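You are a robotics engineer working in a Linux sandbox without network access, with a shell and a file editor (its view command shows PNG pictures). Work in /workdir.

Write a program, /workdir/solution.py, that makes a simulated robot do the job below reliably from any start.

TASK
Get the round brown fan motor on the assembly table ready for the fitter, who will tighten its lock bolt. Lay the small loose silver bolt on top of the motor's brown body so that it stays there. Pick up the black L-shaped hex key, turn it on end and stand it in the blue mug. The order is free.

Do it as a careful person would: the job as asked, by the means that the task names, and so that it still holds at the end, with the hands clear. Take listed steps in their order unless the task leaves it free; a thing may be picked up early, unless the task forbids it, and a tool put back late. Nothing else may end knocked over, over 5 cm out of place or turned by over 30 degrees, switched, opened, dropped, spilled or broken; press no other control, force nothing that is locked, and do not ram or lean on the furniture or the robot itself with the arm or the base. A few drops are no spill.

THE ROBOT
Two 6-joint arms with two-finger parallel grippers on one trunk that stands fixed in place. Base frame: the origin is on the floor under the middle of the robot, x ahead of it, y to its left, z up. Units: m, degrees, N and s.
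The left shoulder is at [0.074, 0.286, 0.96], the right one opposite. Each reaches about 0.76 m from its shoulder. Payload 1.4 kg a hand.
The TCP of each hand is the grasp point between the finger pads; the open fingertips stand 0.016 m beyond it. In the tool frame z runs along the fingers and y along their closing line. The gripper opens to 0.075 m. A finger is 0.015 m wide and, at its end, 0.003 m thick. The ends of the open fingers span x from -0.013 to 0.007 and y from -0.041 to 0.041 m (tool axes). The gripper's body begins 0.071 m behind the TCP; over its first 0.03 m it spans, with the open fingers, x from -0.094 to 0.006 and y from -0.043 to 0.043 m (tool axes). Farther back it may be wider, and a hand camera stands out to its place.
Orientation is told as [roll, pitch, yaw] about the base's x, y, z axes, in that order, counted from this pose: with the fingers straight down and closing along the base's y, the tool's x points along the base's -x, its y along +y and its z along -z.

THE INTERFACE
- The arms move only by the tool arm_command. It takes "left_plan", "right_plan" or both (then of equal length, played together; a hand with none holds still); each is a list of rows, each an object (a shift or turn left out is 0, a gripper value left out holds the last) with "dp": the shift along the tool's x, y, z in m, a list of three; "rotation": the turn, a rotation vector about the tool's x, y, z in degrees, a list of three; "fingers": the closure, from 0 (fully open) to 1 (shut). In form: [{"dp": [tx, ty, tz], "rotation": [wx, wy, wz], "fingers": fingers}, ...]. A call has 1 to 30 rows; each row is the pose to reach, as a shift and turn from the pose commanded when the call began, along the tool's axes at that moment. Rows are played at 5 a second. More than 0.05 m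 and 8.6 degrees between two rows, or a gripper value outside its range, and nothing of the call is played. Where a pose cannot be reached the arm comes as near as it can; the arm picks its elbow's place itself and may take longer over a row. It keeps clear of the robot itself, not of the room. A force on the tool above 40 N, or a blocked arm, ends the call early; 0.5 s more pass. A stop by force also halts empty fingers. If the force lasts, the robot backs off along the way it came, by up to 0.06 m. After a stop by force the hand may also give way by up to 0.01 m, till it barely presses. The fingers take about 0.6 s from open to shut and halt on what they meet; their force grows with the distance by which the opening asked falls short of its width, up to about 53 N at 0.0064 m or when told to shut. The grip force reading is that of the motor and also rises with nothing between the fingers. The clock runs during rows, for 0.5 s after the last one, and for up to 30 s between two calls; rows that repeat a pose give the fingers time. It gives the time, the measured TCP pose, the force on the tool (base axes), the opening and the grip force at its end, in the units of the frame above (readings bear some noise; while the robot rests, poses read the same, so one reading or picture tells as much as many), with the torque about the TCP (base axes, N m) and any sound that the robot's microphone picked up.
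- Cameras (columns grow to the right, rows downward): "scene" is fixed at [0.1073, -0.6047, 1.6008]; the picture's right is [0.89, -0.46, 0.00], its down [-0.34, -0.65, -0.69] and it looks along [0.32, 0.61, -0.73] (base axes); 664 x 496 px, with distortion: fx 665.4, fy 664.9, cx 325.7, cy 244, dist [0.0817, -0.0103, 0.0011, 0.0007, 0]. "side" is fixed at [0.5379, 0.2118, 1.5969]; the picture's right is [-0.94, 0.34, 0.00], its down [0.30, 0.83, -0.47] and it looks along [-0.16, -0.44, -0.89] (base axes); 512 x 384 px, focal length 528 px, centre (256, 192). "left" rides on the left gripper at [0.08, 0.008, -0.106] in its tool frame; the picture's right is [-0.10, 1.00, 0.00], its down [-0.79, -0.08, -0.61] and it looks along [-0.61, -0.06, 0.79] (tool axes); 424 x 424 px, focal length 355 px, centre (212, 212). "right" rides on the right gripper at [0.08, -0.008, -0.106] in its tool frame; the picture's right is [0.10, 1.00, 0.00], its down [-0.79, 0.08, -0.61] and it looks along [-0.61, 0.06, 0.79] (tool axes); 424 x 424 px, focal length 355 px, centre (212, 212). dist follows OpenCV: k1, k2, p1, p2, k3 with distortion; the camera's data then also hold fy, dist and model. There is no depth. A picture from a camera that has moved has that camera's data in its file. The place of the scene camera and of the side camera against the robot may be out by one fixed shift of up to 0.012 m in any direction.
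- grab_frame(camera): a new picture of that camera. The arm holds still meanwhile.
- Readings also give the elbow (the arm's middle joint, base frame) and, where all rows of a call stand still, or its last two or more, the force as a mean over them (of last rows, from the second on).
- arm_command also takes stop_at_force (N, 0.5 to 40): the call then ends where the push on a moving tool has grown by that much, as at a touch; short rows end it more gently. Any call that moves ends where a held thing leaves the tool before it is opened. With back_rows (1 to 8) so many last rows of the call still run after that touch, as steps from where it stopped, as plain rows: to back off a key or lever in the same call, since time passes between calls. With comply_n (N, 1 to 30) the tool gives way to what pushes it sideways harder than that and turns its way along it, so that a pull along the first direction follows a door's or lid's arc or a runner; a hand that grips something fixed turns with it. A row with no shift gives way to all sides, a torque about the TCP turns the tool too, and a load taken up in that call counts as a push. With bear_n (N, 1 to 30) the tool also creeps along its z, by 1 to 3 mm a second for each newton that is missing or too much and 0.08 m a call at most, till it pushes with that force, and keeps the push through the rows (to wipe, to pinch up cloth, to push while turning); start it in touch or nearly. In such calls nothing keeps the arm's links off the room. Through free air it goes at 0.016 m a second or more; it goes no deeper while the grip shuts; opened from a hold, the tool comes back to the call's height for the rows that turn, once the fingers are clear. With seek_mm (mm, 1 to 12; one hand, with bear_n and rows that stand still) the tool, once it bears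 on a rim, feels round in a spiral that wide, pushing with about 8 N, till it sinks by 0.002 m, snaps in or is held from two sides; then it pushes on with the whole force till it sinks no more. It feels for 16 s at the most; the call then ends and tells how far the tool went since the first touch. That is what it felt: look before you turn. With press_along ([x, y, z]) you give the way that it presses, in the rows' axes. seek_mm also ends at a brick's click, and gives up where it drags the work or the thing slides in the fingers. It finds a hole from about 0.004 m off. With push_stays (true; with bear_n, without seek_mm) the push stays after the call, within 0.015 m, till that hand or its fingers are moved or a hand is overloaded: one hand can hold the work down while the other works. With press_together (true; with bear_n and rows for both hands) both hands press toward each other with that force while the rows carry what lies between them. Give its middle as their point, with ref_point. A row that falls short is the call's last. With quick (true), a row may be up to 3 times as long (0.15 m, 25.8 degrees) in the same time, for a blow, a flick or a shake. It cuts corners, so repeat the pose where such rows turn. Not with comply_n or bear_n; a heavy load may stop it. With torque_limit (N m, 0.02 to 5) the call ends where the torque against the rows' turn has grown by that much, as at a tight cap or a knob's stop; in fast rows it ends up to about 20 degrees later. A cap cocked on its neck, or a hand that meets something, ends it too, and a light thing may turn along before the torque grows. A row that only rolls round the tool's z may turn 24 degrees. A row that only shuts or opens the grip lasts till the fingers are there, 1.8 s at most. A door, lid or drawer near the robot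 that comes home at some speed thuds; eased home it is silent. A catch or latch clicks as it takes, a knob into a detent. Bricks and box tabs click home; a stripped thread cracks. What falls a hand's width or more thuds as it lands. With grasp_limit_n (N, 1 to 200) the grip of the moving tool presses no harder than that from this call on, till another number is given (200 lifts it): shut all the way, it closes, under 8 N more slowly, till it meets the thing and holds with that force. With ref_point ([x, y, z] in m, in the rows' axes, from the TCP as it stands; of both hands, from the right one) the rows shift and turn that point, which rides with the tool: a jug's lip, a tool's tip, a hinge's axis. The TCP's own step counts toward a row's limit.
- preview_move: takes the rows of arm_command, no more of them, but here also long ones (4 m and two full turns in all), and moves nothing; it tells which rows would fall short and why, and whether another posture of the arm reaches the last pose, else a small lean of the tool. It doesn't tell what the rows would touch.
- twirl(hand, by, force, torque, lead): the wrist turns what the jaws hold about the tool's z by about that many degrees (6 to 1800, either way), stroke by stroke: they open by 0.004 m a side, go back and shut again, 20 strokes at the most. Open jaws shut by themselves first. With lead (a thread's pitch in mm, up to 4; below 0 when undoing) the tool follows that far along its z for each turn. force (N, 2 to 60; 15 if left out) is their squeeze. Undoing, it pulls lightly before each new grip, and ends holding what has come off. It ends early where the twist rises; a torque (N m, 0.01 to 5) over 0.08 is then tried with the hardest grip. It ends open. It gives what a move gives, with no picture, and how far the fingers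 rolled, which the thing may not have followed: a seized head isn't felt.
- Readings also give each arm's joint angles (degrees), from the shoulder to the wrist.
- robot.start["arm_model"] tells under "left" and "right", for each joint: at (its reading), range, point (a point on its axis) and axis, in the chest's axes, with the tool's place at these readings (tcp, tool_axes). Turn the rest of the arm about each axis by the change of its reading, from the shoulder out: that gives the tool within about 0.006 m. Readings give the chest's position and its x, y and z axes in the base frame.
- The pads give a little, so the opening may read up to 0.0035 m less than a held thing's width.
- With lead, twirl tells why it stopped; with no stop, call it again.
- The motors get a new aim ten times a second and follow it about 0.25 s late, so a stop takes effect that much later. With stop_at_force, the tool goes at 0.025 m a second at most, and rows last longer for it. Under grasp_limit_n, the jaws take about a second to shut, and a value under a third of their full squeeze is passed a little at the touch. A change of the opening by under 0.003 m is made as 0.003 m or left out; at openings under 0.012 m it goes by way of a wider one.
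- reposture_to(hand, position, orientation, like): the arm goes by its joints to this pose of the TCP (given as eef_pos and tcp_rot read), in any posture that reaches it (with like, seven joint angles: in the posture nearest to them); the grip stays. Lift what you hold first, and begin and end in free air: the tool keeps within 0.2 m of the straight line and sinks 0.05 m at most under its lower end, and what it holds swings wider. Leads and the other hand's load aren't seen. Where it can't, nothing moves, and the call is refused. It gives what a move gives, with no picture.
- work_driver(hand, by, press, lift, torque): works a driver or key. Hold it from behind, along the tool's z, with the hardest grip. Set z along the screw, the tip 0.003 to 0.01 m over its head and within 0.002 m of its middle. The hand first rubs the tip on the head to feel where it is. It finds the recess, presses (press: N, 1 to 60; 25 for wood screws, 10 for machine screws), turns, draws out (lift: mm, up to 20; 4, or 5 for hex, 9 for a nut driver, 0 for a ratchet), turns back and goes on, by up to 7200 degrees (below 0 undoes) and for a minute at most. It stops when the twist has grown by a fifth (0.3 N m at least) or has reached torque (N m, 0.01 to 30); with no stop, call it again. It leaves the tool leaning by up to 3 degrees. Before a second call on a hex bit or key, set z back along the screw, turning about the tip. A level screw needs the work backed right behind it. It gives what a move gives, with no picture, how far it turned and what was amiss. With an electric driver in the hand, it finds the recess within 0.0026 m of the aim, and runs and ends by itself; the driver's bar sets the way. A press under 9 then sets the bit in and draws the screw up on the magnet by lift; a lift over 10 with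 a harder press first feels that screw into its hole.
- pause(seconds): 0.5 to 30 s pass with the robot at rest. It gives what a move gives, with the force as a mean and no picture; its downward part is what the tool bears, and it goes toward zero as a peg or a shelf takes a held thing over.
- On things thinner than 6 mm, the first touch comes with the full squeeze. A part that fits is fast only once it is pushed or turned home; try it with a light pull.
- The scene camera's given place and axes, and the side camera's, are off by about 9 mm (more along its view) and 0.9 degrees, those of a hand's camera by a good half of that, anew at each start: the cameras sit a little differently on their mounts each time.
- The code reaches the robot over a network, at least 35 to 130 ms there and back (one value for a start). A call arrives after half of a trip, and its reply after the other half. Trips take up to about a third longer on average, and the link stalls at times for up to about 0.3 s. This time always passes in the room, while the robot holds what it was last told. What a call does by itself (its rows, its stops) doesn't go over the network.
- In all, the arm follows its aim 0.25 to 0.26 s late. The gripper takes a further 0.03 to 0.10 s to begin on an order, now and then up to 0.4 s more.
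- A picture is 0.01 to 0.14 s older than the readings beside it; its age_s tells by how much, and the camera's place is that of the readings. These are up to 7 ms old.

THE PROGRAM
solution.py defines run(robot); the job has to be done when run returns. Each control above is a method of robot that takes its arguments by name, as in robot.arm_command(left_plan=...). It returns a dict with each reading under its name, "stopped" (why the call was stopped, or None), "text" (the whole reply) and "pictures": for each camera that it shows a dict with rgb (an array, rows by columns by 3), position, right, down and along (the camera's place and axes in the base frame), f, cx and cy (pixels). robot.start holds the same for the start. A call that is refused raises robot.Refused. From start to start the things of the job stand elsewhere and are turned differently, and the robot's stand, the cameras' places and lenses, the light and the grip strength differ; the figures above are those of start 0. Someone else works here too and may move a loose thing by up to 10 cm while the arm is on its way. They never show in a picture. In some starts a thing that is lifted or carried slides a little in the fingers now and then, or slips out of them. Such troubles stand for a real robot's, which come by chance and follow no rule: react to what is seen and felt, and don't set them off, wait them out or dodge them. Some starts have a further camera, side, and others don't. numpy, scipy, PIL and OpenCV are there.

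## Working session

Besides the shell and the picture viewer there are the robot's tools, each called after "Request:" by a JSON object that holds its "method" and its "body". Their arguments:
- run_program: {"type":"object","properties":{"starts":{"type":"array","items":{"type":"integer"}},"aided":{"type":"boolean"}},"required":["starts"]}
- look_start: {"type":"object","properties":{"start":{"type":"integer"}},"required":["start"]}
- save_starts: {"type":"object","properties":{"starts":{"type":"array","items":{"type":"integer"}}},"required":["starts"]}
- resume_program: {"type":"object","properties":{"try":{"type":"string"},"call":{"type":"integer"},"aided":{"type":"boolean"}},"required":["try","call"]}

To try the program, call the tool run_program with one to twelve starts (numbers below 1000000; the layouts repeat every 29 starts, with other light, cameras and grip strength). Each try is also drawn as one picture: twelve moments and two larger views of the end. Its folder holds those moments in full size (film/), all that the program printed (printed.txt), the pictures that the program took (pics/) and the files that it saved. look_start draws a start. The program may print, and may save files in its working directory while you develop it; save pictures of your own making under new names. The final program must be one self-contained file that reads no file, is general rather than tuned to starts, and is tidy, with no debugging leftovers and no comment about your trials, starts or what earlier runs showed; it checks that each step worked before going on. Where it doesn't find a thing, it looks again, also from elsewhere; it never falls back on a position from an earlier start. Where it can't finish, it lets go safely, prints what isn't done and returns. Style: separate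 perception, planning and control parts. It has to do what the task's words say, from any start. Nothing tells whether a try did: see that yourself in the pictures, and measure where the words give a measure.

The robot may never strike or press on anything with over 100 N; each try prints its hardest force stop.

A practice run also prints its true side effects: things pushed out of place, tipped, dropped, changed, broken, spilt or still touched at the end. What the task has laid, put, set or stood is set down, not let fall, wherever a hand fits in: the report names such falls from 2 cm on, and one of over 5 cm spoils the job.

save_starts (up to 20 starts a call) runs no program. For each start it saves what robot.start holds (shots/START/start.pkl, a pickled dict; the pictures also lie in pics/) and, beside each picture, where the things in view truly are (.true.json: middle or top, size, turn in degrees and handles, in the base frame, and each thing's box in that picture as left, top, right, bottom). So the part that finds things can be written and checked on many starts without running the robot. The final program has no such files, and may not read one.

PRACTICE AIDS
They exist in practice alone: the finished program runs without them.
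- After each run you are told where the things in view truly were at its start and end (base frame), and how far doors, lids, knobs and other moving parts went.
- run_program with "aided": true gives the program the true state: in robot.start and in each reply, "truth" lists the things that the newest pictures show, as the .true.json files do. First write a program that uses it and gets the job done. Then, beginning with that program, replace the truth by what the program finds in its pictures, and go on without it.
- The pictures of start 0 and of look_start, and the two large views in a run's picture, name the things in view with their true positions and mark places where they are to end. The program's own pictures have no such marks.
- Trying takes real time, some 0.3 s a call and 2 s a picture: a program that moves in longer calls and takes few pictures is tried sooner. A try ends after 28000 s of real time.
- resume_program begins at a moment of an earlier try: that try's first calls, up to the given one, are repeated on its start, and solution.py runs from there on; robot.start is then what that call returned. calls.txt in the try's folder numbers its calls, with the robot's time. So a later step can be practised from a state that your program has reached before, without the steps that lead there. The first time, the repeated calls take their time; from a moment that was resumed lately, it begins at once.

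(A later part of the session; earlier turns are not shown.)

```bash
cd /workdir && cat src/20_perception.py
```

```text
# ---------------------------------------------------------------------------
# Perception
# ---------------------------------------------------------------------------
@dataclass
class Thing:
    """Something seen in a picture.

    place is the foot of the motor's or mug's axis, the corner of the key or the
    middle of the bolt. heading points along the key's long leg, the bolt's shank
    or the mug's handle; side tells on which side the key's short leg lies. marks
    are points of the thing's own frame with their pixels, and distance is that of
    the first mark from the camera, where the thing's size tells it.
    """
    name: str
    place: np.ndarray
    heading: float = None
    side: int = 1
    score: float = 0.0
    marks: list = field(default_factory=list)
    distance: float = None


def middle_of(thing):
    return thing.place + KEY_LONG / 2 * level(thing.heading) if thing.name == "key" else thing.place


class View:
    """A colour-balanced picture with its camera and the pixels that the hand leaves free."""

    def __init__(self, rgb, camera, hidden=None):
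        self.camera = camera
        self.free = np.ones(rgb.shape[:2], np.float32)
        if hidden is not None:
            self.free[hidden] = 0.0
        colour = rgb.astype(np.float32)
        top, bottom = colour.max(2), colour.min(2)
        grey = (top - bottom < 0.3 * top) & (top > 55) & (top < 245) & (self.free > 0)
        if grey.sum() > 500:
            tint = np.median(colour[grey] / colour[grey].mean(1, keepdims=True), axis=0)
            colour /= tint
        self.colour = colour
        self.light = colour.max(2)
        smooth = cv2.GaussianBlur(colour, (0, 0), 0.8)
        red, green, blue = smooth.transpose(2, 0, 1)
        self.redness = (red - green) / (red + green + 10)
        self.blueness = (blue - np.maximum(red, green)) / (blue + red + 10)
        self.tinted = (smooth.max(2) - smooth.min(2)) / (smooth.max(2) + 10)

    def at_pixels(self, image, pixels):
        flat = pixels.reshape(-1, 2)
        values = ndimage.map_coordinates(image, [flat[:, 1], flat[:, 0]], order=1, mode="constant")
        return values.reshape(pixels.shape[:-1])

    def at(self, image, points):
        return self.at_pixels(image, self.camera.project(points))

    def pixel_size(self, point):
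        return float(self.camera.depth(point) / self.camera.focal[0])


class PlanView:
    """A view resampled on a level grid; the first index runs along heading, the second to its left."""

    def __init__(self, view, origin, extent, step, heading=0.0):
        self.step = step
        self.first, self.second = (np.arange(low, high + step / 2, step) for low, high in extent)
        self.points = (origin + self.first[:, None, None] * level(heading)
                       + self.second[None, :, None] * level(heading + 90.0))
        self.pixels = np.clip(view.camera.project(self.points), -1e4, 1e4).astype(np.float32)
        self.free = self.of(view.free, cv2.BORDER_CONSTANT) > 0.99

    def of(self, image, border=cv2.BORDER_REPLICATE):
        return cv2.remap(image, self.pixels[..., 0], self.pixels[..., 1], cv2.INTER_LINEAR, borderMode=border)

    def cells(self, length):
        """The odd number of cells nearest to a length."""
        return 2 * int(length / self.step / 2) + 1

    def disc(self, diameter):
        return cv2.getStructuringElement(cv2.MORPH_ELLIPSE, (self.cells(diameter),) * 2)

    def lookup(self, image, cells):
        index = np.rint(cells).astype(int)
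        return image[np.clip(index[..., 0], 0, image.shape[0] - 1), np.clip(index[..., 1], 0, image.shape[1] - 1)]


def search_area(view, height, step, near, radius):
    """Plan view of the whole work area, or of the surroundings of a place."""
    if near is None:
        return PlanView(view, UP * (TABLE_Z + height), WORK_AREA, step)
    return PlanView(view, np.array([near[0], near[1], TABLE_Z + height]), [(-radius, radius)] * 2, step)


def table_like(view, plan):
    """Cells that are as pale and colourless as the bare table."""
    light, plain = plan.of(view.light), (plan.of(view.tinted) < 0.13) & plan.free
    if plain.sum() < 50:
        return plain
    usual = np.percentile(light[plain], 65)
    return plain & (light > 0.55 * usual) & (light < 1.6 * usual)


def pattern(along, across, angles, step):
    """Cell offsets of a set of points, for each of the angles."""
    along, across = np.broadcast_arrays(np.asarray(along, float), np.asarray(across, float))
    return (along.ravel()[:, None] * level(angles)[:, None, :2]
            + across.ravel()[:, None] * level(angles + 90.0)[:, None, :2]) / step


# --- fingers ---------------------------------------------------------------
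def finger_outline(opening, side):
    """Outline of one finger as the hand camera sees it, in the tool frame."""
    outline = np.array([[-0.085, 0.0, -0.060], [-0.051, 0.0, -0.046], [-0.037, 0.0, -0.036],
                        [-0.017, 0.0, 0.0], [-0.004, 0.0, 0.0143], [0.006, 0.0004, 0.016],
                        [0.006, 0.003, 0.016], [0.0055, 0.0082, -0.010], [0.0055, 0.020, -0.038],
                        [0.0055, 0.030, -0.062], [-0.040, 0.060, -0.090]])
    return (outline + [0.0, opening / 2, 0.0]) * [1, side, 1]


def fingertip(side):
    return np.array([TIP_X[1], side * (FULL_OPENING / 2 + TIP_HALF_THICKNESS), TIP_Z])


def hand_mask(mount, opening, shape, margin):
    """Pixels hidden by the fingers and the gripper's body; mount is the camera in the tool frame."""
    mask = np.zeros(shape, np.uint8)
    for side in (-1, 1):
        cv2.fillPoly(mask, [np.rint(mount.project(finger_outline(opening, side))).astype(np.int32)], 1)
    body = np.array([[-0.002, -0.2, -0.058], [-0.002, 0.2, -0.058], [0.0, 0.2, -0.11], [0.0, -0.2, -0.11]])
    cv2.fillPoly(mask, [np.rint(mount.project(body)).astype(np.int32)], 1)
    return cv2.dilate(mask, cv2.getStructuringElement(cv2.MORPH_ELLIPSE, (2 * margin + 1,) * 2)) > 0


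def find_fingertips(rgb, mount):
    """Pixels of the two tips of the fully open fingers, or None where they do not stand out."""
    light = np.log(cv2.GaussianBlur(rgb.max(2).astype(np.float32), (0, 0), 0.6) + 10)
    half, reach, fine, tips = 22, 42, 8, []
    for side in (-1, 1):
        expected = mount.project(fingertip(side))
        corners = mount.project(finger_outline(FULL_OPENING, side)) - expected + [half, half - 12]
        shape = np.zeros(((2 * half + 1) * fine,) * 2, np.float32)
        cv2.fillPoly(shape, [np.rint((corners + 0.5) * fine - 0.5).astype(np.int32)], 1.0)
        shape = cv2.resize(shape, (2 * half + 1,) * 2, interpolation=cv2.INTER_AREA)
        left, top = np.rint(expected).astype(int) - [half + reach, half - 12 + reach]
        window = light[top:top + 2 * (half + reach) + 1, left:left + 2 * (half + reach) + 1]
        match = cv2.matchTemplate(window, 1.0 - shape, cv2.TM_CCOEFF_NORMED)
        _, best, _, (u, v) = cv2.minMaxLoc(match[1:-1, 1:-1])
        if best < 0.93:
            return None
        offset = [(line[0] - line[2]) / (2 * (line[0] - 2 * line[1] + line[2]) - 1e-9)
                  for line in (match[v + 1, u:u + 3], match[v:v + 3, u + 1])]
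        tips.append(np.array([left + u + 1 + half, top + v + 1 + half - 12]) + offset)
    return np.array(tips)


# --- motor and mug ---------------------------------------------------------
def outline_of(camera, points, count):
    """Evenly spread points on the outline of a convex body, with outward normals in the picture."""
    pixels = camera.project(points)
    hull = cv2.convexHull(pixels.astype(np.float32), returnPoints=False)[:, 0]
    hull = np.r_[hull, hull[0]]
    sides = np.diff(pixels[hull], axis=0)
    lengths = np.linalg.norm(sides, axis=1) + 1e-9
    run = np.r_[0.0, np.cumsum(lengths)]
    stations = (np.arange(count) + 0.5) * run[-1] / count
    index = np.searchsorted(run, stations) - 1
    share = ((stations - run[index]) / lengths[index])[:, None]
    normals = sides[index, ::-1] * [1, -1] / lengths[index, None]
    return points[hull[index]] * (1 - share) + points[hull[index + 1]] * share, normals


def falling_edges(view, image, pixels, normals, reach):
    """Offset along each normal of the steepest fall of the image, and the height of that fall."""
    offsets = np.arange(-reach - 2.5, reach + 2.51, 0.5)
    track = pixels[:, None] + normals[:, None] * offsets[None, :, None]
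    values = view.at_pixels(image, track)
    free = ndimage.minimum_filter1d(view.at_pixels(view.free, track), 11, axis=1) > 0.99
    fall = -ndimage.gaussian_filter1d(values, 2.0, axis=1, order=1) * 5.0 * free
    peak = 5 + np.argmax((fall * (1 - 0.4 * (offsets / (reach + 2.5)) ** 2))[:, 5:-5], axis=1)
    before, at, after = (fall[np.arange(len(fall)), peak + k] for k in (-1, 0, 1))
    nudge = np.clip((before - after) / np.minimum(2 * (before - 2 * at + after), -1e-9), -0.5, 0.5)
    return offsets[peak] + 0.5 * nudge, at * (before > 0) * (after > 0)


def motor_contours(view, place):
    body = np.concatenate([ring(radius, height) for radius, height in MOTOR_PROFILE]) + place
    points, normals = outline_of(view.camera, body, 90)
    excess = view.colour[..., 0] - view.colour[..., 1]
    inside = view.at(excess, place + ring(0.05, 0.055, 24))
    return [(points, normals, excess / max(np.percentile(inside, 70), 8.0), 0.2, 0.0)]


def mug_contours(view, place):
    body = np.concatenate([ring(radius, height) for radius, height in MUG_PROFILE]) + place
    points, normals = outline_of(view.camera, body, 70)
    low = points[:, 2] < place[2] + MUG_PROFILE[-1][1] - 0.004
    excess = view.colour[..., 2] - view.colour[..., 0]
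    contours = [(points[low], normals[low], excess / 60.0, 0.12, 0.0)]
    rim, normals = outline_of(view.camera, place + ring(RIM_RADIUS, RIM_HEIGHT), 60)
    bead = RIM_BEAD / view.pixel_size(place + UP * RIM_HEIGHT)
    if view.camera.position[2] > place[2] + RIM_HEIGHT + 0.03:
        contours.append((rim, normals, np.log(view.colour[..., 0] + 15), 0.25, -bead))
    return contours


def fit_round_thing(view, contours_of, place, height_play):
    """Move a round thing till its contours lie on edges. Gives the place and the share of them that do."""
    pixel = view.pixel_size(place + UP * 0.05)
    share = 0.0
    for reach in (0.016, 0.010, 0.006, 0.003, 0.003):
        reach = max(reach / pixel, 2.5)
        points, normals, offsets, strong = [], [], [], []
        for contour, normal, image, least, inset in contours_of(view, place):
            found, fall = falling_edges(view, image, view.camera.project(contour) + inset * normal, normal, reach)
            points.append(contour)
            normals.append(normal)
            offsets.append(found)
            strong.append(fall > least)
        points, normals, offsets, strong = map(np.concatenate, (points, normals, offsets, strong))
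        if strong.sum() < 12:
            return place, 0.0
        pixels = view.camera.project(points)
        slope = np.column_stack([((view.camera.project(points + 1e-4 * axis) - pixels) * normals).sum(1) / 1e-4
                                 for axis in np.eye(3)])
        shift, tolerance = np.zeros(3), max(reach / 4, 0.7)
        prior = np.diag(1 / np.array([0.05, 0.05, height_play]) ** 2)
        for _ in range(6):
            weight = strong / (1 + ((offsets - slope @ shift) / tolerance) ** 2) / 4
            shift = np.linalg.solve(slope.T @ (slope * weight[:, None]) + prior,
                                    slope.T @ (weight * offsets) + prior @ UP * (TABLE_Z - place[2]))
        place = place + shift
        share = float(np.mean(strong & (np.abs(offsets - slope @ shift) < max(1.2, 0.0015 / pixel))))
    return place, share


def find_round_thing(view, name, painted, radius, middle, contours_of, near, search):
    """The motor or the mug: a patch of its paint of the right size, then the fit of its outline."""
    plan = search_area(view, middle, 0.004, near, search + 0.1)
    paint = ((plan.of(painted.astype(np.float32)) > 0.5) & plan.free).astype(np.float32)
    inner, outer = (cv2.filter2D(paint, -1, plan.disc(size).astype(np.float32), borderType=cv2.BORDER_CONSTANT)
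                    for size in (2 * radius, 2 * radius + 0.18))
    apart = cv2.filter2D(paint, -1, plan.disc(2 * radius + 0.10).astype(np.float32), borderType=cv2.BORDER_CONSTANT)
    cover = (inner - (outer - apart)) / plan.disc(2 * radius).sum()
    best = None
    for _ in range(2):
        cell = np.unravel_index(np.argmax(cover), cover.shape)
        if cover[cell] < 0.06:
            break
        cv2.circle(cover, (int(cell[1]), int(cell[0])), plan.cells(1.5 * radius), 0.0, -1)
        spot = plan.points[cell] - UP * middle
        away = level(bearing(spot - view.camera.position))
        for start in (spot, spot + 0.02 * away, spot - 0.02 * away):
            place, share = fit_round_thing(view, contours_of, start, 0.008)
            if share > 0.3 and abs(place[2] - TABLE_Z) < 0.04 and (best is None or share > best.score):
                centre = place + UP * middle
                best = Thing(name, place, score=share, marks=[(UP * middle, view.camera.project(centre))],
                             distance=float(np.linalg.norm(centre - view.camera.position)))
    return best


def find_motor(view, near=None, search=0.15):
    return find_round_thing(view, "motor", view.redness > 0.09, MOTOR_RADIUS, 0.035, motor_contours, near, search)


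def find_mug(view, near=None, search=0.15):
    return find_round_thing(view, "mug", view.blueness > 0.15, MUG_RADIUS, 0.045, mug_contours, near, search)


# --- hex key ---------------------------------------------------------------
def find_key(view, near=None, search=0.2):
    """The key lying on the table: a thin dark L with pale table on both sides."""
    plan = search_area(view, KEY_RADIUS, 0.0015, near, search)
    light = plan.of(view.light)
    behind = cv2.morphologyEx(light, cv2.MORPH_CLOSE, plan.disc(0.017))
    dark = np.clip((1 - light / (behind + 5) - 0.2) / 0.3, 0, 1) * plan.free
    wide = np.where(plan.free, cv2.dilate(dark, np.ones((3, 3))), 0.3)
    table = np.where(plan.free, table_like(view, plan) * (1 - dark), 0.4)
    anchors = np.argwhere((dark > 0.5) & (cv2.blur(table, (plan.cells(0.025),) * 2) > 0.3))
    if len(anchors) == 0:
        return None
    anchors = anchors[::1 + len(anchors) // 4000]
    angles, lead = np.arange(0.0, 360.0, 2.0), 0.010
    long_leg = np.linspace(0.0, KEY_LONG - lead - 0.006, 9)
    straight = plan.lookup(wide, anchors[:, None, None] + pattern(long_leg, 0, angles, plan.step)).mean(2)
    anchor, angle = np.unravel_index(np.argsort(-straight, axis=None)[:3000], straight.shape)

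    def mean_of(image, along, across):
        return plan.lookup(image, anchors[anchor, None] + pattern(along, across, angles[angle], plan.step)).mean(1)

    stem = (straight[anchor, angle] * mean_of(table, long_leg[:, None], [-0.009, 0.009])
            - 0.5 * mean_of(dark, KEY_LONG - lead + np.array([0.010, 0.016]), 0)
            - 0.5 * mean_of(dark, -lead - np.array([0.008, 0.014]), 0))
    short_leg = np.linspace(0.010, KEY_SHORT - 0.004, 4)
    scores = np.array([0.6 * stem + 0.4 * mean_of(wide, -lead, side * short_leg)
                       * (0.5 + 0.5 * mean_of(table, [[-lead - 0.009], [-lead + 0.009]], side * short_leg))
                       for side in (-1, 1)])
    side, best = np.unravel_index(np.argmax(scores), scores.shape)
    if scores[side, best] < 0.62:
        return None
    heading = angles[angle[best]]
    corner = plan.points[tuple(anchors[anchor[best]])] - lead * level(heading)
    key = Thing("key", corner, heading, 2 * int(side) - 1, float(scores[side, best]))
    return refine_key(view, refine_key(view, key))


def trace_leg(view, corner, heading, length):
    """Centre line of a leg of the key as a point and a heading, and its end if that is in sight."""
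    plan = PlanView(view, corner, [(0.009, length + 0.020), (-0.009, 0.009)], 0.0004, heading)
    light = plan.of(view.light)
    flank = np.minimum(light[:, :4].mean(1), light[:, -4:].mean(1))
    dark = np.clip((0.75 - light / (flank[:, None] + 1)) / 0.25, 0, 1)
    width = dark.sum(1) * plan.step
    clear = plan.free.all(1) & (flank > 0.6 * np.percentile(flank, 80))
    solid = clear & (width > 0.003) & (width < 0.011)
    used = solid & (plan.first < length - 0.006)
    if used.sum() < 12:
        return corner, heading, None
    middle = (dark @ plan.second) / (dark.sum(1) + 1e-9)
    for _ in range(3):
        slant, offset = np.polyfit(plan.first[used], middle[used], 1)
        misses = np.abs(middle - slant * plan.first - offset)
        used &= misses < max(0.0004, 2.5 * np.median(misses[used]))
    point, heading = corner + offset * level(heading + 90.0), heading + np.degrees(np.arctan(slant))
    last = np.flatnonzero(solid & (misses < 0.002)).max(initial=0)
    if last + 12 >= len(width) or not clear[last - 5:last + 12].all() or width[last + 6:last + 12].max() > 0.001:
        return point, heading, None
    reach = plan.first[last - 5] + plan.step * (np.minimum(width[last - 5:last + 12] / np.median(width[used]), 1).sum() - 0.5)
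    sight = point + reach * level(heading) - view.camera.position
    reach -= 0.6 * KEY_RADIUS * abs(sight @ level(heading) / sight[2])
    return point, heading, point + reach * level(heading)


def refine_key(view, key):
    point, heading, tip = trace_leg(view, key.place, key.heading, KEY_LONG)
    short_point, short_heading, toe = trace_leg(view, key.place, heading + 90.0 * key.side, KEY_SHORT)
    middle = short_point + 0.018 * level(short_heading)
    corner = point + ((middle - point) @ level(heading)) * level(heading)
    marks = [(np.zeros(3), view.camera.project(corner))]
    if tip is not None and abs(gap(tip, corner) / KEY_LONG - 1) < 0.12:
        marks.append((np.array([KEY_LONG, 0.0, 0.0]), view.camera.project(tip)))
    return replace(key, place=corner, heading=wrap(heading), marks=marks)


# --- bolt ------------------------------------------------------------------
def contrast_map(view, plan):
    """How much each cell differs in brightness from its wider surroundings."""
    light = plan.of(view.colour).mean(2)
    usual = cv2.medianBlur(np.clip(light, 0, 255).astype(np.uint8), plan.cells(0.03)).astype(np.float32)
    return np.abs(light - usual) / (usual + 10)


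def find_bolt(view, near=None, search=0.15):
    """The bolt lying on the table: a short, colourless bar of shine and shade on bare table."""
    plan = search_area(view, BOLT_AXIS_HEIGHT, 0.0015, near, search)
    contrast = contrast_map(view, plan)
    busy = np.clip((cv2.blur(contrast, (3, 3)) - 0.05) / 0.2, 0, 1) * plan.free
    plain = (plan.of(view.tinted) < 0.22) & plan.free
    table = np.where(plan.free, table_like(view, plan) * (1 - busy), 0.5)
    blob = cv2.blur(busy * plain, (plan.cells(0.012),) * 2)
    anchors = np.argwhere((blob > 0.2) & (cv2.blur(table, (plan.cells(0.06),) * 2) > 0.45))
    if len(anchors) == 0:
        return None
    anchors = anchors[::1 + len(anchors) // 5000]
    angles = np.arange(0.0, 180.0, 10.0)

    def values(image, along, across):
        return plan.lookup(image, anchors[:, None, None] + pattern(along, across, angles, plan.step))

    along = np.linspace(-0.015, 0.015, 7)
    bar = values(busy * plain, along[:, None], [-0.0015, 0.0015])
    around = np.arange(0.0, 360.0, 15.0)
    alone = values(table, 0.032 * level(around)[:, 0], 0.019 * level(around)[:, 1]).mean(2)
    ends = values(cv2.dilate(cv2.blur(busy, (3, 3)), plan.disc(0.011)), [-0.031, 0.031], 0).max(2)
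    black = values(plan.of(view.light) < 0.42 * np.median(plan.of(view.light)[table > 0.9]), along, 0).mean(2)
    scores = ((0.6 * bar.mean(2) + 0.4 * np.sort(bar, axis=2)[..., :5].mean(2))
              * alone ** 2 * (1 - 0.6 * ends) * (1 - 0.6 * black ** 2))
    anchor, angle = np.unravel_index(np.argmax(scores), scores.shape)
    if scores[anchor, angle] < 0.25:
        return None
    bolt = Thing("bolt", plan.points[tuple(anchors[anchor])], angles[angle], score=float(scores[anchor, angle]))
    return refine_bolt(view, bolt)


def bolt_outline(camera, place, heading):
    """Points on the outline of a lying bolt, with their outward normals in the picture."""
    circle = ring(1.0, 0.0, 12)[:, [2, 0, 1]]
    axes = turn([0, 0, heading]) @ turn([0, 4.0, 0])
    neck = BOLT_HEAD_LENGTH - BOLT_LENGTH / 2
    parts = []
    for ends, radius, count in (((-BOLT_LENGTH / 2, neck), BOLT_HEAD_RADIUS, 26),
                                ((neck, BOLT_LENGTH / 2), BOLT_SHANK_RADIUS, 44)):
        body = np.concatenate([circle * radius + [end, 0, 0] for end in ends]) @ axes.T + place
        parts.append((*outline_of(camera, body, count), cv2.convexHull(camera.project(body).astype(np.float32))))
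    points, normals = [], []
    for (own, normal, _), (_, _, other) in zip(parts, parts[::-1]):
        outside = [cv2.pointPolygonTest(other, tuple(map(float, pixel)), False) < 0 for pixel in camera.project(own)]
        points.append(own[outside])
        normals.append(normal[outside])
    return np.concatenate(points), np.concatenate(normals)


def refine_bolt(view, bolt, reach=0.005):
    """Shift, turn and scale the bolt's outline onto the edges in the picture."""
    light = np.log(cv2.GaussianBlur(view.colour.mean(2), (0, 0), 0.7) + 10)
    slopes = [cv2.Sobel(light, cv2.CV_32F, *order, scale=0.125) for order in ((1, 0), (0, 1))]

    def best_near(place, heading, scale, step, swing, growth):
        shifts = np.stack(np.meshgrid(*[np.arange(-5, 6) * step] * 2, [0.0]), -1).reshape(-1, 3)
        best = (-1.0,)
        for angle in heading + swing:
            points, normals = bolt_outline(view.camera, place, angle)
            for size in scale * growth:
                pixels = view.camera.project(place + size * (points - place) + shifts[:, None])
                across = sum(view.at_pixels(slope, pixels) * normals[:, k] for k, slope in enumerate(slopes))
                scores = np.sqrt(np.minimum(np.abs(across), 0.12)).mean(1)
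                best = max(best, (scores.max(), tuple(place + shifts[np.argmax(scores)]), angle, size))
        return best

    fits = [best_near(bolt.place, bolt.heading + flip, 1.0, reach / 5, np.arange(-12.0, 13.0, 4.0),
                      np.array([0.94, 1.0, 1.06])) for flip in (0.0, 180.0)]
    _, place, heading, _ = max(best_near(np.array(place), heading, size, 0.0003, np.arange(-3.0, 3.1, 1.0),
                                         np.array([0.97, 1.0, 1.03])) for _, place, heading, size in fits)
    place = np.array(place)
    return replace(bolt, place=place, heading=wrap(heading), marks=[(np.zeros(3), view.camera.project(place))])


# --- furniture -------------------------------------------------------------
def post_evidence(view, feet):
    """For each place, how much the view shows a pale bar with two upright edges standing there."""
    sight = (feet - view.camera.position) * [1, 1, 0]
    sight /= np.linalg.norm(sight, axis=1, keepdims=True)
    across = np.cross(UP, sight)
    half_width = POST_SIDE / 2 * np.abs(across).sum(1, keepdims=True)
    light = np.log(cv2.GaussianBlur(view.colour.mean(2), (0, 0), 0.8) + 10)
    slope = np.dstack([cv2.Sobel(light, cv2.CV_32F, *order, scale=0.125) * view.free for order in ((1, 0), (0, 1))])
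    pale = ((view.tinted < 0.25) & (view.light > 0.5 * np.percentile(view.light, 70))).astype(np.float32)

    def at(image, points):
        pixels = np.clip(view.camera.project(points), -1e4, 1e4).astype(np.float32)
        return cv2.remap(image, pixels, None, cv2.INTER_LINEAR)

    def bar(heights):
        """How well both edges show at these heights, how pale it is between them, and how much is in sight."""
        axis = feet + heights[:, None, None] * UP
        upward = view.camera.project(axis + 0.01 * UP) - view.camera.project(axis)
        normal = upward[..., ::-1] * [1, -1] / (np.linalg.norm(upward, axis=-1, keepdims=True) + 1e-9)
        seen, sides = at(view.free, axis), []
        for side in (-1, 1):
            steep = np.max([np.abs((at(slope, axis + side * across * (half_width + play)) * normal).sum(-1))
                            for play in np.linspace(-0.003, 0.003, 5)], axis=0)
            sides.append((np.clip((steep - 0.008) / 0.025, 0, 1) * seen).sum(0) / (seen.sum(0) + 0.3))
        return np.minimum(*sides), (at(pale, axis) * seen).sum(0) / (seen.sum(0) + 1e-9), seen.mean(0)

    low, low_pale, low_seen = bar(np.linspace(0.008, 0.05, 5))
    high, high_pale, high_seen = bar(np.linspace(0.06, 0.26, 11))
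    below = bar(np.linspace(-0.06, -0.025, 4))[0]
    return 0.6 * high * high_pale * np.minimum(high_seen / 0.3, 1) + 0.4 * low * low_pale * low_seen * (1 - below)


def find_post(views):
    """The shelf's post, where the evidence of all views meets."""
    feet = np.column_stack(combinations(*(np.arange(low, high, 0.004) for low, high in POST_AREA), [TABLE_Z]))
    scores = np.mean([post_evidence(view, feet) for view in views], axis=0)
    best = int(np.argmax(scores))
    return Thing("post", feet[best], score=float(scores[best])) if scores[best] > 0.3 else None


def find_tote(view, mug):
    """Cells of the table under the big blue tote: blue is seen both at their foot and at the tote's height."""
    blue = cv2.morphologyEx((view.blueness > 0.15).astype(np.float32), cv2.MORPH_CLOSE, np.ones((5, 5))) * view.free
    foot, top = (search_area(view, height, 0.015, None, None) for height in (0.02, TOTE_HEIGHT - 0.02))
    cells = foot.points[(foot.of(blue) > 0.5) & (top.of(blue) > 0.5) & foot.free & top.free]
    return cells if mug is None else cells[np.linalg.norm((cells - mug.place)[:, :2], axis=1) > 0.13]


FINDERS = {"motor": find_motor, "mug": find_mug, "key": find_key, "bolt": find_bolt}
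LEAST_SCORE = {"motor": 0.35, "mug": 0.35, "key": 0.7, "bolt": 0.4}      # where the thing is expected
SURE_SCORE = {"motor": 0.55, "mug": 0.5, "key": 0.8, "bolt": 0.6}        # anywhere on the table


# --- results ---------------------------------------------------------------
def bolt_on_motor(view, motor):
    """How clearly a colourless bar of the bolt's length lies on the motor's flat top (0 to 1)."""
    plan = PlanView(view, motor.place + UP * (MOTOR_HEIGHT + BOLT_AXIS_HEIGHT), [(-0.07, 0.07)] * 2, 0.001)
    redness = plan.of(view.redness)
    radius = np.hypot(plan.first[:, None], plan.second)
    paint = np.percentile(redness[radius < MOTOR_FLAT_RADIUS], 70)
    bare = np.clip((0.75 - redness / max(paint, 0.05)) / 0.3, 0, 1) * plan.free
    shaft = np.concatenate([ring(SHAFT_RADIUS + 0.002, height, 12) for height in (MOTOR_HEIGHT, SHAFT_HEIGHT)])
    hidden = np.zeros(view.free.shape, np.float32)
    cv2.fillConvexPoly(hidden, cv2.convexHull(np.rint(view.camera.project(motor.place + shaft)).astype(np.int32)), 1.0)
    bare = np.where(plan.of(hidden) > 0, 0.3, bare) * (radius < MOTOR_FLAT_RADIUS + 0.014)
    anchors = np.argwhere((bare > 0.2) & (radius < MOTOR_FLAT_RADIUS))
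    if len(anchors) == 0:
        return 0.0
    bar = pattern(np.linspace(-0.016, 0.016, 17)[:, None], [-0.001, 0.001], np.arange(0.0, 180.0, 6.0), plan.step)
    return float(plan.lookup(bare, anchors[:, None, None] + bar).mean(2).max())


def key_in_mug(view, mug):
    """How clearly a thin dark line runs down from the rim into the mug (0 to 1)."""
    tops, feet = ring(RIM_RADIUS - 0.005, RIM_HEIGHT - 0.005, 120), np.r_[np.zeros((1, 3)), ring(0.02, 0.0, 8)]
    shares = np.linspace(0.0, 0.4, 9)[:, None, None, None]
    lines = mug.place + tops[:, None] + shares * (feet + UP * MUG_FLOOR - tops[:, None])
    across = np.cross(lines[-1] - lines[0], lines[0] - view.camera.position)
    across /= np.linalg.norm(across, axis=-1, keepdims=True)
    light = np.log(cv2.GaussianBlur(view.colour[..., 0], (0, 0), 0.8) + 10)
    flanks = np.minimum(view.at(light, lines - 0.006 * across), view.at(light, lines + 0.006 * across))
    dark = np.clip((flanks - view.at(light, lines) - 0.15) / 0.4, 0, 1) * view.at(view.free, lines)
    return float(dark.mean(0).max())
```

```bash
cd /workdir && cat src/30_calibration.py src/40_planning.py
```

```text
# ---------------------------------------------------------------------------
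# Calibration
# ---------------------------------------------------------------------------
@dataclass
class Reading:
    """The tool as the motors read it, and how it shifts and turns with each joint."""
    point: np.ndarray
    axes: np.ndarray
    shift_slope: np.ndarray
    turn_slope: np.ndarray


class Calibration:
    """The errors of one arm's readings and of its camera's mount.

    They are fitted to all that is known so far: where the fingertips show in the
    picture, that a resting thing is in one place from all viewpoints, and where
    the fingers have touched the table.
    """
    JOINTS, MOUNT_TURN, MOUNT_SHIFT, STAND_SHIFT = slice(0, 6), slice(6, 9), slice(9, 12), slice(12, 15)
    SPREAD = np.repeat([1.8, 0.6, 0.005, 0.002], [6, 3, 3, 3])
    MISFIT_OF_MOVED_THING = 12.0

    def __init__(self, mount):
        self.given_mount = mount
        self.errors = np.zeros(len(self.SPREAD))
        self.fingertips, self.touches, self.sightings = [], [], []
        self.rests, self.last_rest = [], {}
        self.misfit = 0.0

    def mount(self, errors=None):
        errors = self.errors if errors is None else errors
        return self.given_mount.placed(self.given_mount.position + errors[self.MOUNT_SHIFT],
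                                       turn(errors[self.MOUNT_TURN]) @ self.given_mount.axes)

    def tool(self, reading, errors=None):
        """True TCP and tool axes at a reading."""
        errors = self.errors if errors is None else errors
        return (reading.point + reading.shift_slope @ errors[self.JOINTS] + errors[self.STAND_SHIFT],
                turn(reading.turn_slope @ errors[self.JOINTS]) @ reading.axes)

    def as_read(self, true):
        """TCP and tool axes that the motors read when the tool is truly there."""
        return self.tool(true, -self.errors)

    def camera(self, reading, errors=None):
        point, axes = self.tool(reading, errors)
        mount = self.mount(errors)
        return mount.placed(point + axes @ mount.position, axes @ mount.axes)

    def add_fingertips(self, pixels):
        self.fingertips.append(pixels)
        self.fit()

    def add_touch(self, reading, tool_points, height):
        self.touches.append((reading, tool_points, height))
        self.fit()

    def add_sighting(self, reading, thing):
        """Take in a sighting; one that does not fit the earlier ones means that the thing has moved."""
        errors, rests, misfit = self.errors, list(self.rests), self.misfit
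        if thing.name in self.last_rest:
            self.sightings.append((reading, thing, self.last_rest[thing.name]))
            self.fit()
            if self.misfit < misfit + self.MISFIT_OF_MOVED_THING:
                return
            self.sightings.pop()
            self.errors, self.rests = errors, rests
        self.last_rest[thing.name] = len(self.rests)
        self.rests.append(np.r_[thing.place[:2], np.radians(thing.heading or 0.0)])
        self.sightings.append((reading, thing, self.last_rest[thing.name]))
        self.fit()

    def forget(self, name):
        self.last_rest.pop(name, None)

    def residuals(self, values):
        errors, rests = values[:len(self.SPREAD)], values[len(self.SPREAD):].reshape(-1, 3)
        parts = [errors / self.SPREAD, (rests - np.reshape(self.rests, (-1, 3))).ravel()]
        if self.fingertips:
            tips = self.mount(errors).project(np.array([fingertip(-1), fingertip(1)]))
            parts.append((tips - np.median(self.fingertips, axis=0)).ravel() / 0.7)
        for reading, tool_points, height in self.touches:
            point, axes = self.tool(reading, errors)
            parts.append([(point[2] + (tool_points @ axes[2]).min() - height) / 0.0012])
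        for reading, thing, rest in self.sightings:
            camera = self.camera(reading, errors)
            own, pixels = map(np.array, zip(*thing.marks))
            marks = (own @ turn(UP * np.degrees(rests[rest, 2])).T
                     + np.r_[rests[rest, :2], TABLE_Z + REST_HEIGHT[thing.name]])
            parts.append((camera.project(marks) - pixels).ravel() / 2.0)
            if thing.distance:
                parts.append([(np.linalg.norm(marks[0] - camera.position) / thing.distance - 1) / 0.012])
        return np.concatenate(parts)

    def fit(self):
        scale = np.r_[self.SPREAD, np.tile([0.01, 0.01, 0.1], len(self.rests))]
        result = least_squares(self.residuals, np.r_[self.errors, np.ravel(self.rests)],
                               x_scale=scale, loss="huber", f_scale=2.5, ftol=1e-4, max_nfev=20)
        self.errors, self.rests = result.x[:len(self.SPREAD)], list(result.x[len(self.SPREAD):].reshape(-1, 3))
        self.misfit = 2 * result.cost
# ---------------------------------------------------------------------------
# Planning
# ---------------------------------------------------------------------------
class Obstacle:
    """Upright cylinders of one radius and height, standing on the table."""

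    def __init__(self, name, places, radius, height):
        self.name, self.radius, self.top = name, radius, TABLE_Z + height
        self.places = cKDTree(np.atleast_2d(places)[:, :2])

    def distance(self, points):
        beside, above = self.places.query(points[..., :2])[0] - self.radius, points[..., 2] - self.top
        return np.hypot(np.maximum(beside, 0), np.maximum(above, 0)) + np.minimum(np.maximum(beside, above), 0)


def obstacles_of(things, tote_cells):
    """All that the arms have to keep clear of. The table to the left of the shelf's post holds stores."""
    obstacles = []
    if "motor" in things:
        obstacles += [Obstacle("motor", things["motor"].place, MOTOR_RADIUS, MOTOR_HEIGHT),
                      Obstacle("shaft", things["motor"].place, SHAFT_RADIUS, SHAFT_HEIGHT)]
    if "mug" in things:
        obstacles += [Obstacle("mug", things["mug"].place, MUG_RADIUS, MUG_HEIGHT),
                      Obstacle("handle", things["mug"].place, MUG_HANDLE_REACH, MUG_HEIGHT - 0.01)]
    if "post" in things:
        stores = np.column_stack(combinations(np.arange(-0.18, 0.0, 0.04), np.arange(0.15, 0.4, 0.04)))
        obstacles += [Obstacle("post", things["post"].place, POST_SIDE, 1.0),
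                      Obstacle("stores", things["post"].place[:2] + stores, 0.09, STORES_HEIGHT)]
    if len(tote_cells):
        obstacles.append(Obstacle("tote", tote_cells, 0.02, TOTE_HEIGHT))
    return obstacles


def finger_spheres(opening):
    """Spheres (x, y, z, radius) that fill the two fingers, in the tool frame."""
    spheres = []
    for share in (0.05, 0.25, 0.5, 0.75, 1.0):
        radius = 0.003 + 0.011 * share
        for x in np.linspace(TIP_X[1] - radius, TIP_X[0] - 0.09 * share + radius, 1 + round(3 * share)):
            spheres += [[x, side * (opening / 2 + radius), TIP_Z - 0.086 * share, radius] for side in (-1, 1)]
    return np.array(spheres)


HAND_SPHERES = np.array([[x, y, -0.09, 0.022] for x in (-0.074, -0.044, -0.014) for y in (-0.025, 0.025)]
                        + [[-0.044, 0.0, -0.125, 0.036], [0.01, 0.0, -0.13, 0.012],
                           [0.045, 0.0, -0.122, 0.012], [0.084, 0.0, -0.112, 0.019]])


def arm_spheres(posture):
    """Centres and radii of spheres that fill the arm from its shoulder to its wrist."""
    _, shoulder, elbow, knuckle, wrist, _ = np.moveaxis(posture.pivots, -2, 0)
    centres = ([wrist, wrist + 0.04 * posture.directions[..., 4, :]]
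               + [knuckle + share * (elbow - knuckle) for share in (0.0, 0.25, 0.5, 0.75)]
               + [elbow + share * (shoulder - elbow) for share in (0.0, 0.3, 0.6)])
    return np.stack(centres, -2), np.full(len(centres), 0.045)


class Planner:
    """Rates poses of one arm by reach and clearance, and finds routes between them."""
    LEAST_SLACK, GOOD_SLACK = 4.0, 14.0
    LEAST_CLEARANCE, GOOD_CLEARANCE = 0.004, 0.030
    CEILING = TABLE_Z + 0.25      # for the TCP, so that the wrist stays under the shelf

    def __init__(self, kinematics, mount, obstacles, opening, load=None):
        self.kinematics, self.mount, self.obstacles = kinematics, mount, obstacles
        self.opening, self.load = opening, np.zeros((0, 4)) if load is None else load

    def holding(self, opening, load=None):
        return Planner(self.kinematics, self.mount, self.obstacles, opening, load)

    def rating(self, pose, touching=()):
        """1 with room to spare, 0 at the least that will do. The fingers may come near the things named."""
        axes = pose.axes
        posture = self.kinematics.posture(pose.point, axes)
        fingers = np.r_[finger_spheres(self.opening), self.load]
        own = np.r_[fingers, HAND_SPHERES]
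        centres, radii = arm_spheres(posture)
        centres = np.concatenate([pose.point[..., None, :] + own[:, :3] @ np.swapaxes(axes, -1, -2), centres], -2)
        radii, rest = np.r_[own[:, 3], radii], len(fingers)
        clearance = (centres[..., 2] - TABLE_Z - radii)[..., rest:].min(-1)
        for obstacle in self.obstacles:
            first = rest if obstacle.name in touching else 0
            clearance = np.minimum(clearance, (obstacle.distance(centres[..., first:, :]) - radii[first:]).min(-1))
        return np.minimum.reduce([(posture.slack - self.LEAST_SLACK) / (self.GOOD_SLACK - self.LEAST_SLACK),
                                  (clearance - self.LEAST_CLEARANCE) / (self.GOOD_CLEARANCE - self.LEAST_CLEARANCE),
                                  (self.CEILING - pose.point[..., 2]) / 0.001, np.ones_like(clearance)])

    def rating_of_descent(self, pose, height, touching=()):
        return np.minimum.reduce([self.rating(pose.raised(share * height), touching) for share in (0.0, 0.5, 1.0)])

    def route(self, start, goal):
        """Waypoints of the shortest of the safest ways to a pose, or None."""
        ends = min(self.rating(start), self.rating(goal), 0.9)
        best, best_value = None, -np.inf
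        for waypoints in self.route_choices(start, goal):
            poses = Pose.along([start, *waypoints], 0.012, 4.0)
            worst = self.rating(poses).min()
            value = min(worst, ends) - len(poses.yaw) / 300
            if worst > min(ends, 0.0) - 0.1 and value > best_value:
                best, best_value = waypoints, value
                if len(waypoints) == 1 and worst >= ends - 0.05:
                    break
        return best

    def route_choices(self, start, goal):
        def over(pose, height, lean, pull):
            point = np.r_[pose.point[:2], max(pose.point[2], TABLE_Z + height)]
            return Pose(point - pull * level(self.kinematics.facing(point)), pose.yaw, max(pose.lean, lean))

        yield [goal]
        for height, lean, pull in zip(*combinations([0.10, 0.16, 0.21], [0.0, 20.0, 40.0], [0.0, 0.07, 0.16])):
            first, last = over(start, height, lean, pull), over(goal, height, lean, pull)
            yield from ([first, goal], [last, goal], [first, last, goal])
            middle = Pose((first.point + last.point) / 2, (first.yaw + last.yaw) / 2, max(first.lean, last.lean))
            yield [first, replace(middle, yaw=self.kinematics.facing(middle.point)), last, goal]

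    def sight_line(self, row):
        """Direction, in the tool frame, of the ray through the middle of a picture row."""
        line = self.mount.axes @ [0.0, (row - self.mount.centre[1]) / self.mount.focal[1], 1.0]
        return line / np.linalg.norm(line)

    def look_pose(self, target, distance, row, yaw, lean):
        """The pose nearest to the one asked for from which the camera sees a target in this row, or None."""
        yaws, leans, distances = combinations(yaw + np.arange(-120.0, 121.0, 10.0), np.arange(-10.0, 56.0, 5.0),
                                              distance * np.array([1.0, 1.15, 1.3, 1.6]))
        poses = Pose.carrying(self.mount.position + distances[:, None] * self.sight_line(row), target,
                              self.kinematics.unwound(yaws, target), leans)
        rating = self.rating(poses) - 9 * (poses.point[:, 2] < TABLE_Z + 0.035)
        choice = best_of(rating, np.abs(yaws - yaw) / 120 + np.abs(leans - lean) / 60 + distances / distance - 1)
        return None if choice is None else poses[choice[0]]


def best_of(rating, cost):
    """Index and worth of the best of some choices, or None if none of them will do."""
    worth = np.where(rating >= 0, np.sqrt(np.abs(rating)) - cost, -np.inf)
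    index = int(np.argmax(worth))
    return (index, float(worth[index])) if np.isfinite(worth[index]) else None


@dataclass
class Grip:
    """How a lying thing is taken: the pose, the opening before and after, and its spheres in the tool frame."""
    pose: Pose
    opening: float
    least_width: float
    greatest_width: float
    load: np.ndarray
    thing: Thing
    reverse: bool = False
    worth: float = 0.0


def pinch_point(lean, height):
    """The point of the finger pads, in the tool frame, that is at this height when the tips touch the table."""
    lean = np.asarray(lean, float)
    down = -tool_axes(0.0, lean)[..., 2, :]
    corner = np.where(lean[..., None] > 0, [TIP_X[1], 0.0, TIP_Z], [TIP_X[0], 0.0, TIP_Z])
    middle = np.array([np.mean(TIP_X), 0.0, TIP_Z])
    share = np.clip(np.abs(lean) / 40, 0, 1)[..., None]
    foot = middle + share * (corner - middle)
    return foot + (((corner - foot) * down).sum(-1, keepdims=True) - height) * down


def thing_in_tool(pose, points, radius):
    return np.column_stack([(points - pose.point) @ pose.axes, np.full(len(points), radius)])


def grip_like(grip, planner, thing):
    """The same grip on the thing as it is now seen."""
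    swing = wrap(thing.heading - grip.thing.heading)
    if thing.name == "bolt":
        swing = wrap(2 * swing) / 2
    point = thing.place + turn(UP * swing) @ (grip.pose.point - grip.thing.place)
    return replace(grip, pose=Pose(point, planner.kinematics.unwound(grip.pose.yaw + swing, point), grip.pose.lean),
                   thing=thing)


# --- bolt ------------------------------------------------------------------
BOLT_OPENING, BOLT_RELEASE, BOLT_SEAT_RADIUS = 0.060, 0.046, 0.026


def plan_bolt_grip(planner, bolt):
    """Take the bolt by its two ends, so that it can be laid down at any lean."""
    across, leans = combinations([-90.0, 90.0], np.arange(-20.0, 41.0, 2.5))
    poses = Pose.carrying(pinch_point(leans, BOLT_AXIS_HEIGHT), bolt.place,
                          planner.kinematics.unwound(bolt.heading + across, bolt.place), leans)
    choice = best_of(planner.holding(BOLT_OPENING).rating_of_descent(poses, 0.05), np.abs(leans - 10) / 80)
    if choice is None:
        return None
    pose = poses[choice[0]]
    points = bolt.place + np.linspace(-0.014, 0.014, 3)[:, None] * level(bolt.heading)
    return Grip(pose, BOLT_OPENING, 0.028, 0.041, thing_in_tool(pose, points, BOLT_HEAD_RADIUS), bolt, worth=choice[1])


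def plan_bolt_seat(planner, motor, grip, keep=None):
    """The pose that lays the held bolt on the flat top of the motor, across the near side of the shaft."""
    facing = planner.kinematics.facing(motor.place)
    yaws, leans = combinations(facing + np.arange(-90.0, 91.0, 10.0), np.arange(10.0, 61.0, 2.5))
    seats = motor.place + UP * (MOTOR_HEIGHT + BOLT_AXIS_HEIGHT) - BOLT_SEAT_RADIUS * level(yaws)
    poses = Pose.carrying(grip.load[:, :3].mean(0), seats, yaws, leans)
    rating = planner.holding(BOLT_RELEASE).rating_of_descent(poses, 0.045, touching=("motor", "shaft"))
    choice = best_of(rating, np.abs(yaws - (facing if keep is None else keep.yaw)) / 200 + np.abs(leans - 30) / 100)
    return None if choice is None else (poses[choice[0]], choice[1])


# --- key -------------------------------------------------------------------
KEY_OPENING, KEY_RELEASE, KEY_ENTRY_HEIGHT = 0.026, 0.014, 0.10
KEY_HOLD_FROM_TIP, KEY_HOLD_FROM_CORNER = 0.011, 0.016
LEAST_KEY_WORTH = 0.3


def key_points(key):
    return np.r_[key.place + np.linspace(0.0, KEY_LONG, 6)[:, None] * level(key.heading),
                 key.place + np.array([[0.5], [1.0]]) * KEY_SHORT * level(key.heading + 90.0 * key.side)]


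def key_grip(planner, key, reverse, lean, hold=None):
    """A grip across the long leg. The leg runs on towards the camera, to its corner or, reversed, to its tip."""
    if hold is None:
        hold = KEY_HOLD_FROM_CORNER if reverse else KEY_LONG - KEY_HOLD_FROM_TIP
    place = key.place + hold * level(key.heading)
    pose = Pose.carrying(pinch_point(lean, KEY_RADIUS), place,
                         planner.kinematics.unwound(key.heading + 180.0 * reverse, place), lean)
    return Grip(pose, KEY_OPENING, 0.0012, 0.009, thing_in_tool(pose, key_points(key), KEY_RADIUS), key, reverse)


def plan_key_stand(planner, mug, grip, keep=None):
    """The pose that stands the held key on the mug's floor, tilted a little towards the far rim."""
    facing = planner.kinematics.facing(mug.place)
    yaws, tilts = combinations(facing + np.arange(-90.0, 91.0, 10.0), np.arange(9.0, 25.0, 3.0))
    leans = grip.pose.lean + 90.0 - tilts
    foot, toe = (grip.load[5, :3], grip.load[5, :3]) if grip.reverse else (grip.load[0, :3], grip.load[-1, :3])
    ahead = 0.018 - np.linalg.norm(foot - [0.0, 0.0, TIP_Z]) * np.sin(np.radians(tilts))
    places = mug.place + UP * (MUG_FLOOR + KEY_RADIUS) + ahead[:, None] * level(yaws)
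    poses = Pose.carrying(foot + 0.3 * (toe - foot), places, yaws, leans)
    rating = planner.holding(KEY_RELEASE).rating_of_descent(poses, KEY_ENTRY_HEIGHT, touching=("mug", "handle"))
    choice = best_of(rating - 9 * (leans > 80),
                     np.abs(yaws - (facing if keep is None else keep.yaw)) / 200 + np.abs(tilts - 14) / 60)
    return None if choice is None else (poses[choice[0]], choice[1])


def plan_key_grip(planner, key, mug):
    """The best grip on the key from which it can also be stood in the mug."""
    best = None
    for reverse, lean in zip(*combinations([False, True], np.arange(-20.0, 13.0, 4.0))):
        grip = key_grip(planner, key, bool(reverse), lean)
        rating = planner.holding(KEY_OPENING).rating_of_descent(grip.pose, 0.04)
        stand = plan_key_stand(planner, mug, grip) if rating >= 0 else None
        if stand:
            grip.worth = min(np.sqrt(rating), stand[1]) + 0.2 * stand[1] - abs(lean + 6) / 100 - 0.25 * reverse
            best = grip if best is None or grip.worth > best.worth else best
    return best


def plan_key_shift(planner, key, next_planner, mug, least_x):
    """A grip near the key's middle and a pose to lay it down in, where the next arm can take it well.

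    Nothing is laid nearer to the table's edge than least_x.
    """
    wanted = [key_grip(next_planner, key, False, lean) for lean in (-8.0, -16.0, 0.0)]
    lean = next((grip.pose.lean for grip in wanted if plan_key_stand(next_planner, mug, grip)), None)
    if lean is None:
        return None
    hold = 0.4 * KEY_LONG
    xs, ys, headings = combinations(least_x + np.arange(0.0, 0.21, 0.03),
                                    key.place[1] + np.arange(-0.24, 0.25, 0.03), np.arange(-105.0, 106.0, 15.0))
    middles = np.column_stack([xs, ys, np.full(len(xs), key.place[2])])
    tips = middles + (KEY_LONG - hold) * level(headings)
    corners = middles - hold * level(headings)
    outline = np.stack([tips, middles, corners, corners + KEY_SHORT * level(headings + 90.0 * key.side)], 1)
    room = np.min([obstacle.distance(outline).min(1) for obstacle in planner.obstacles], axis=0)
    regrips = Pose.carrying(pinch_point(lean, KEY_RADIUS), tips - KEY_HOLD_FROM_TIP * level(headings),
                            headings, np.full(len(xs), lean))
    rating = np.minimum.reduce([next_planner.holding(KEY_OPENING).rating_of_descent(regrips, 0.04),
                                (room - 0.02) / 0.03, (outline[..., 0].min(1) - least_x + 0.02) / 0.01])
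    middles, headings, rating = (values[rating > 0] for values in (middles, headings, rating))
    best = None
    for reverse, first_lean in zip(*combinations([False, True], [0.0, 10.0, 20.0, 30.0])):
        grip = key_grip(planner, key, bool(reverse), first_lean, hold)
        first = planner.holding(KEY_OPENING).rating_of_descent(grip.pose, 0.04)
        if first < 0 or len(rating) == 0:
            continue
        swings = np.array([planner.kinematics.facing(middle) for middle in middles])
        poses = Pose.carrying(pinch_point(first_lean, KEY_RADIUS), middles,
                              swings + wrap(headings + 180.0 * reverse - swings), np.full(len(rating), first_lean))
        choice = best_of(np.minimum(np.minimum(rating, first), planner.holding(KEY_OPENING).rating_of_descent(poses, 0.04)),
                         np.linalg.norm(poses.point - grip.pose.point, axis=1) + abs(first_lean - 10) / 150
                         + np.abs(poses.yaw - grip.pose.yaw) / 900)
        if choice and (best is None or choice[1] > best[0].worth):
            best = replace(grip, worth=choice[1]), poses[choice[0]]
    return best
```

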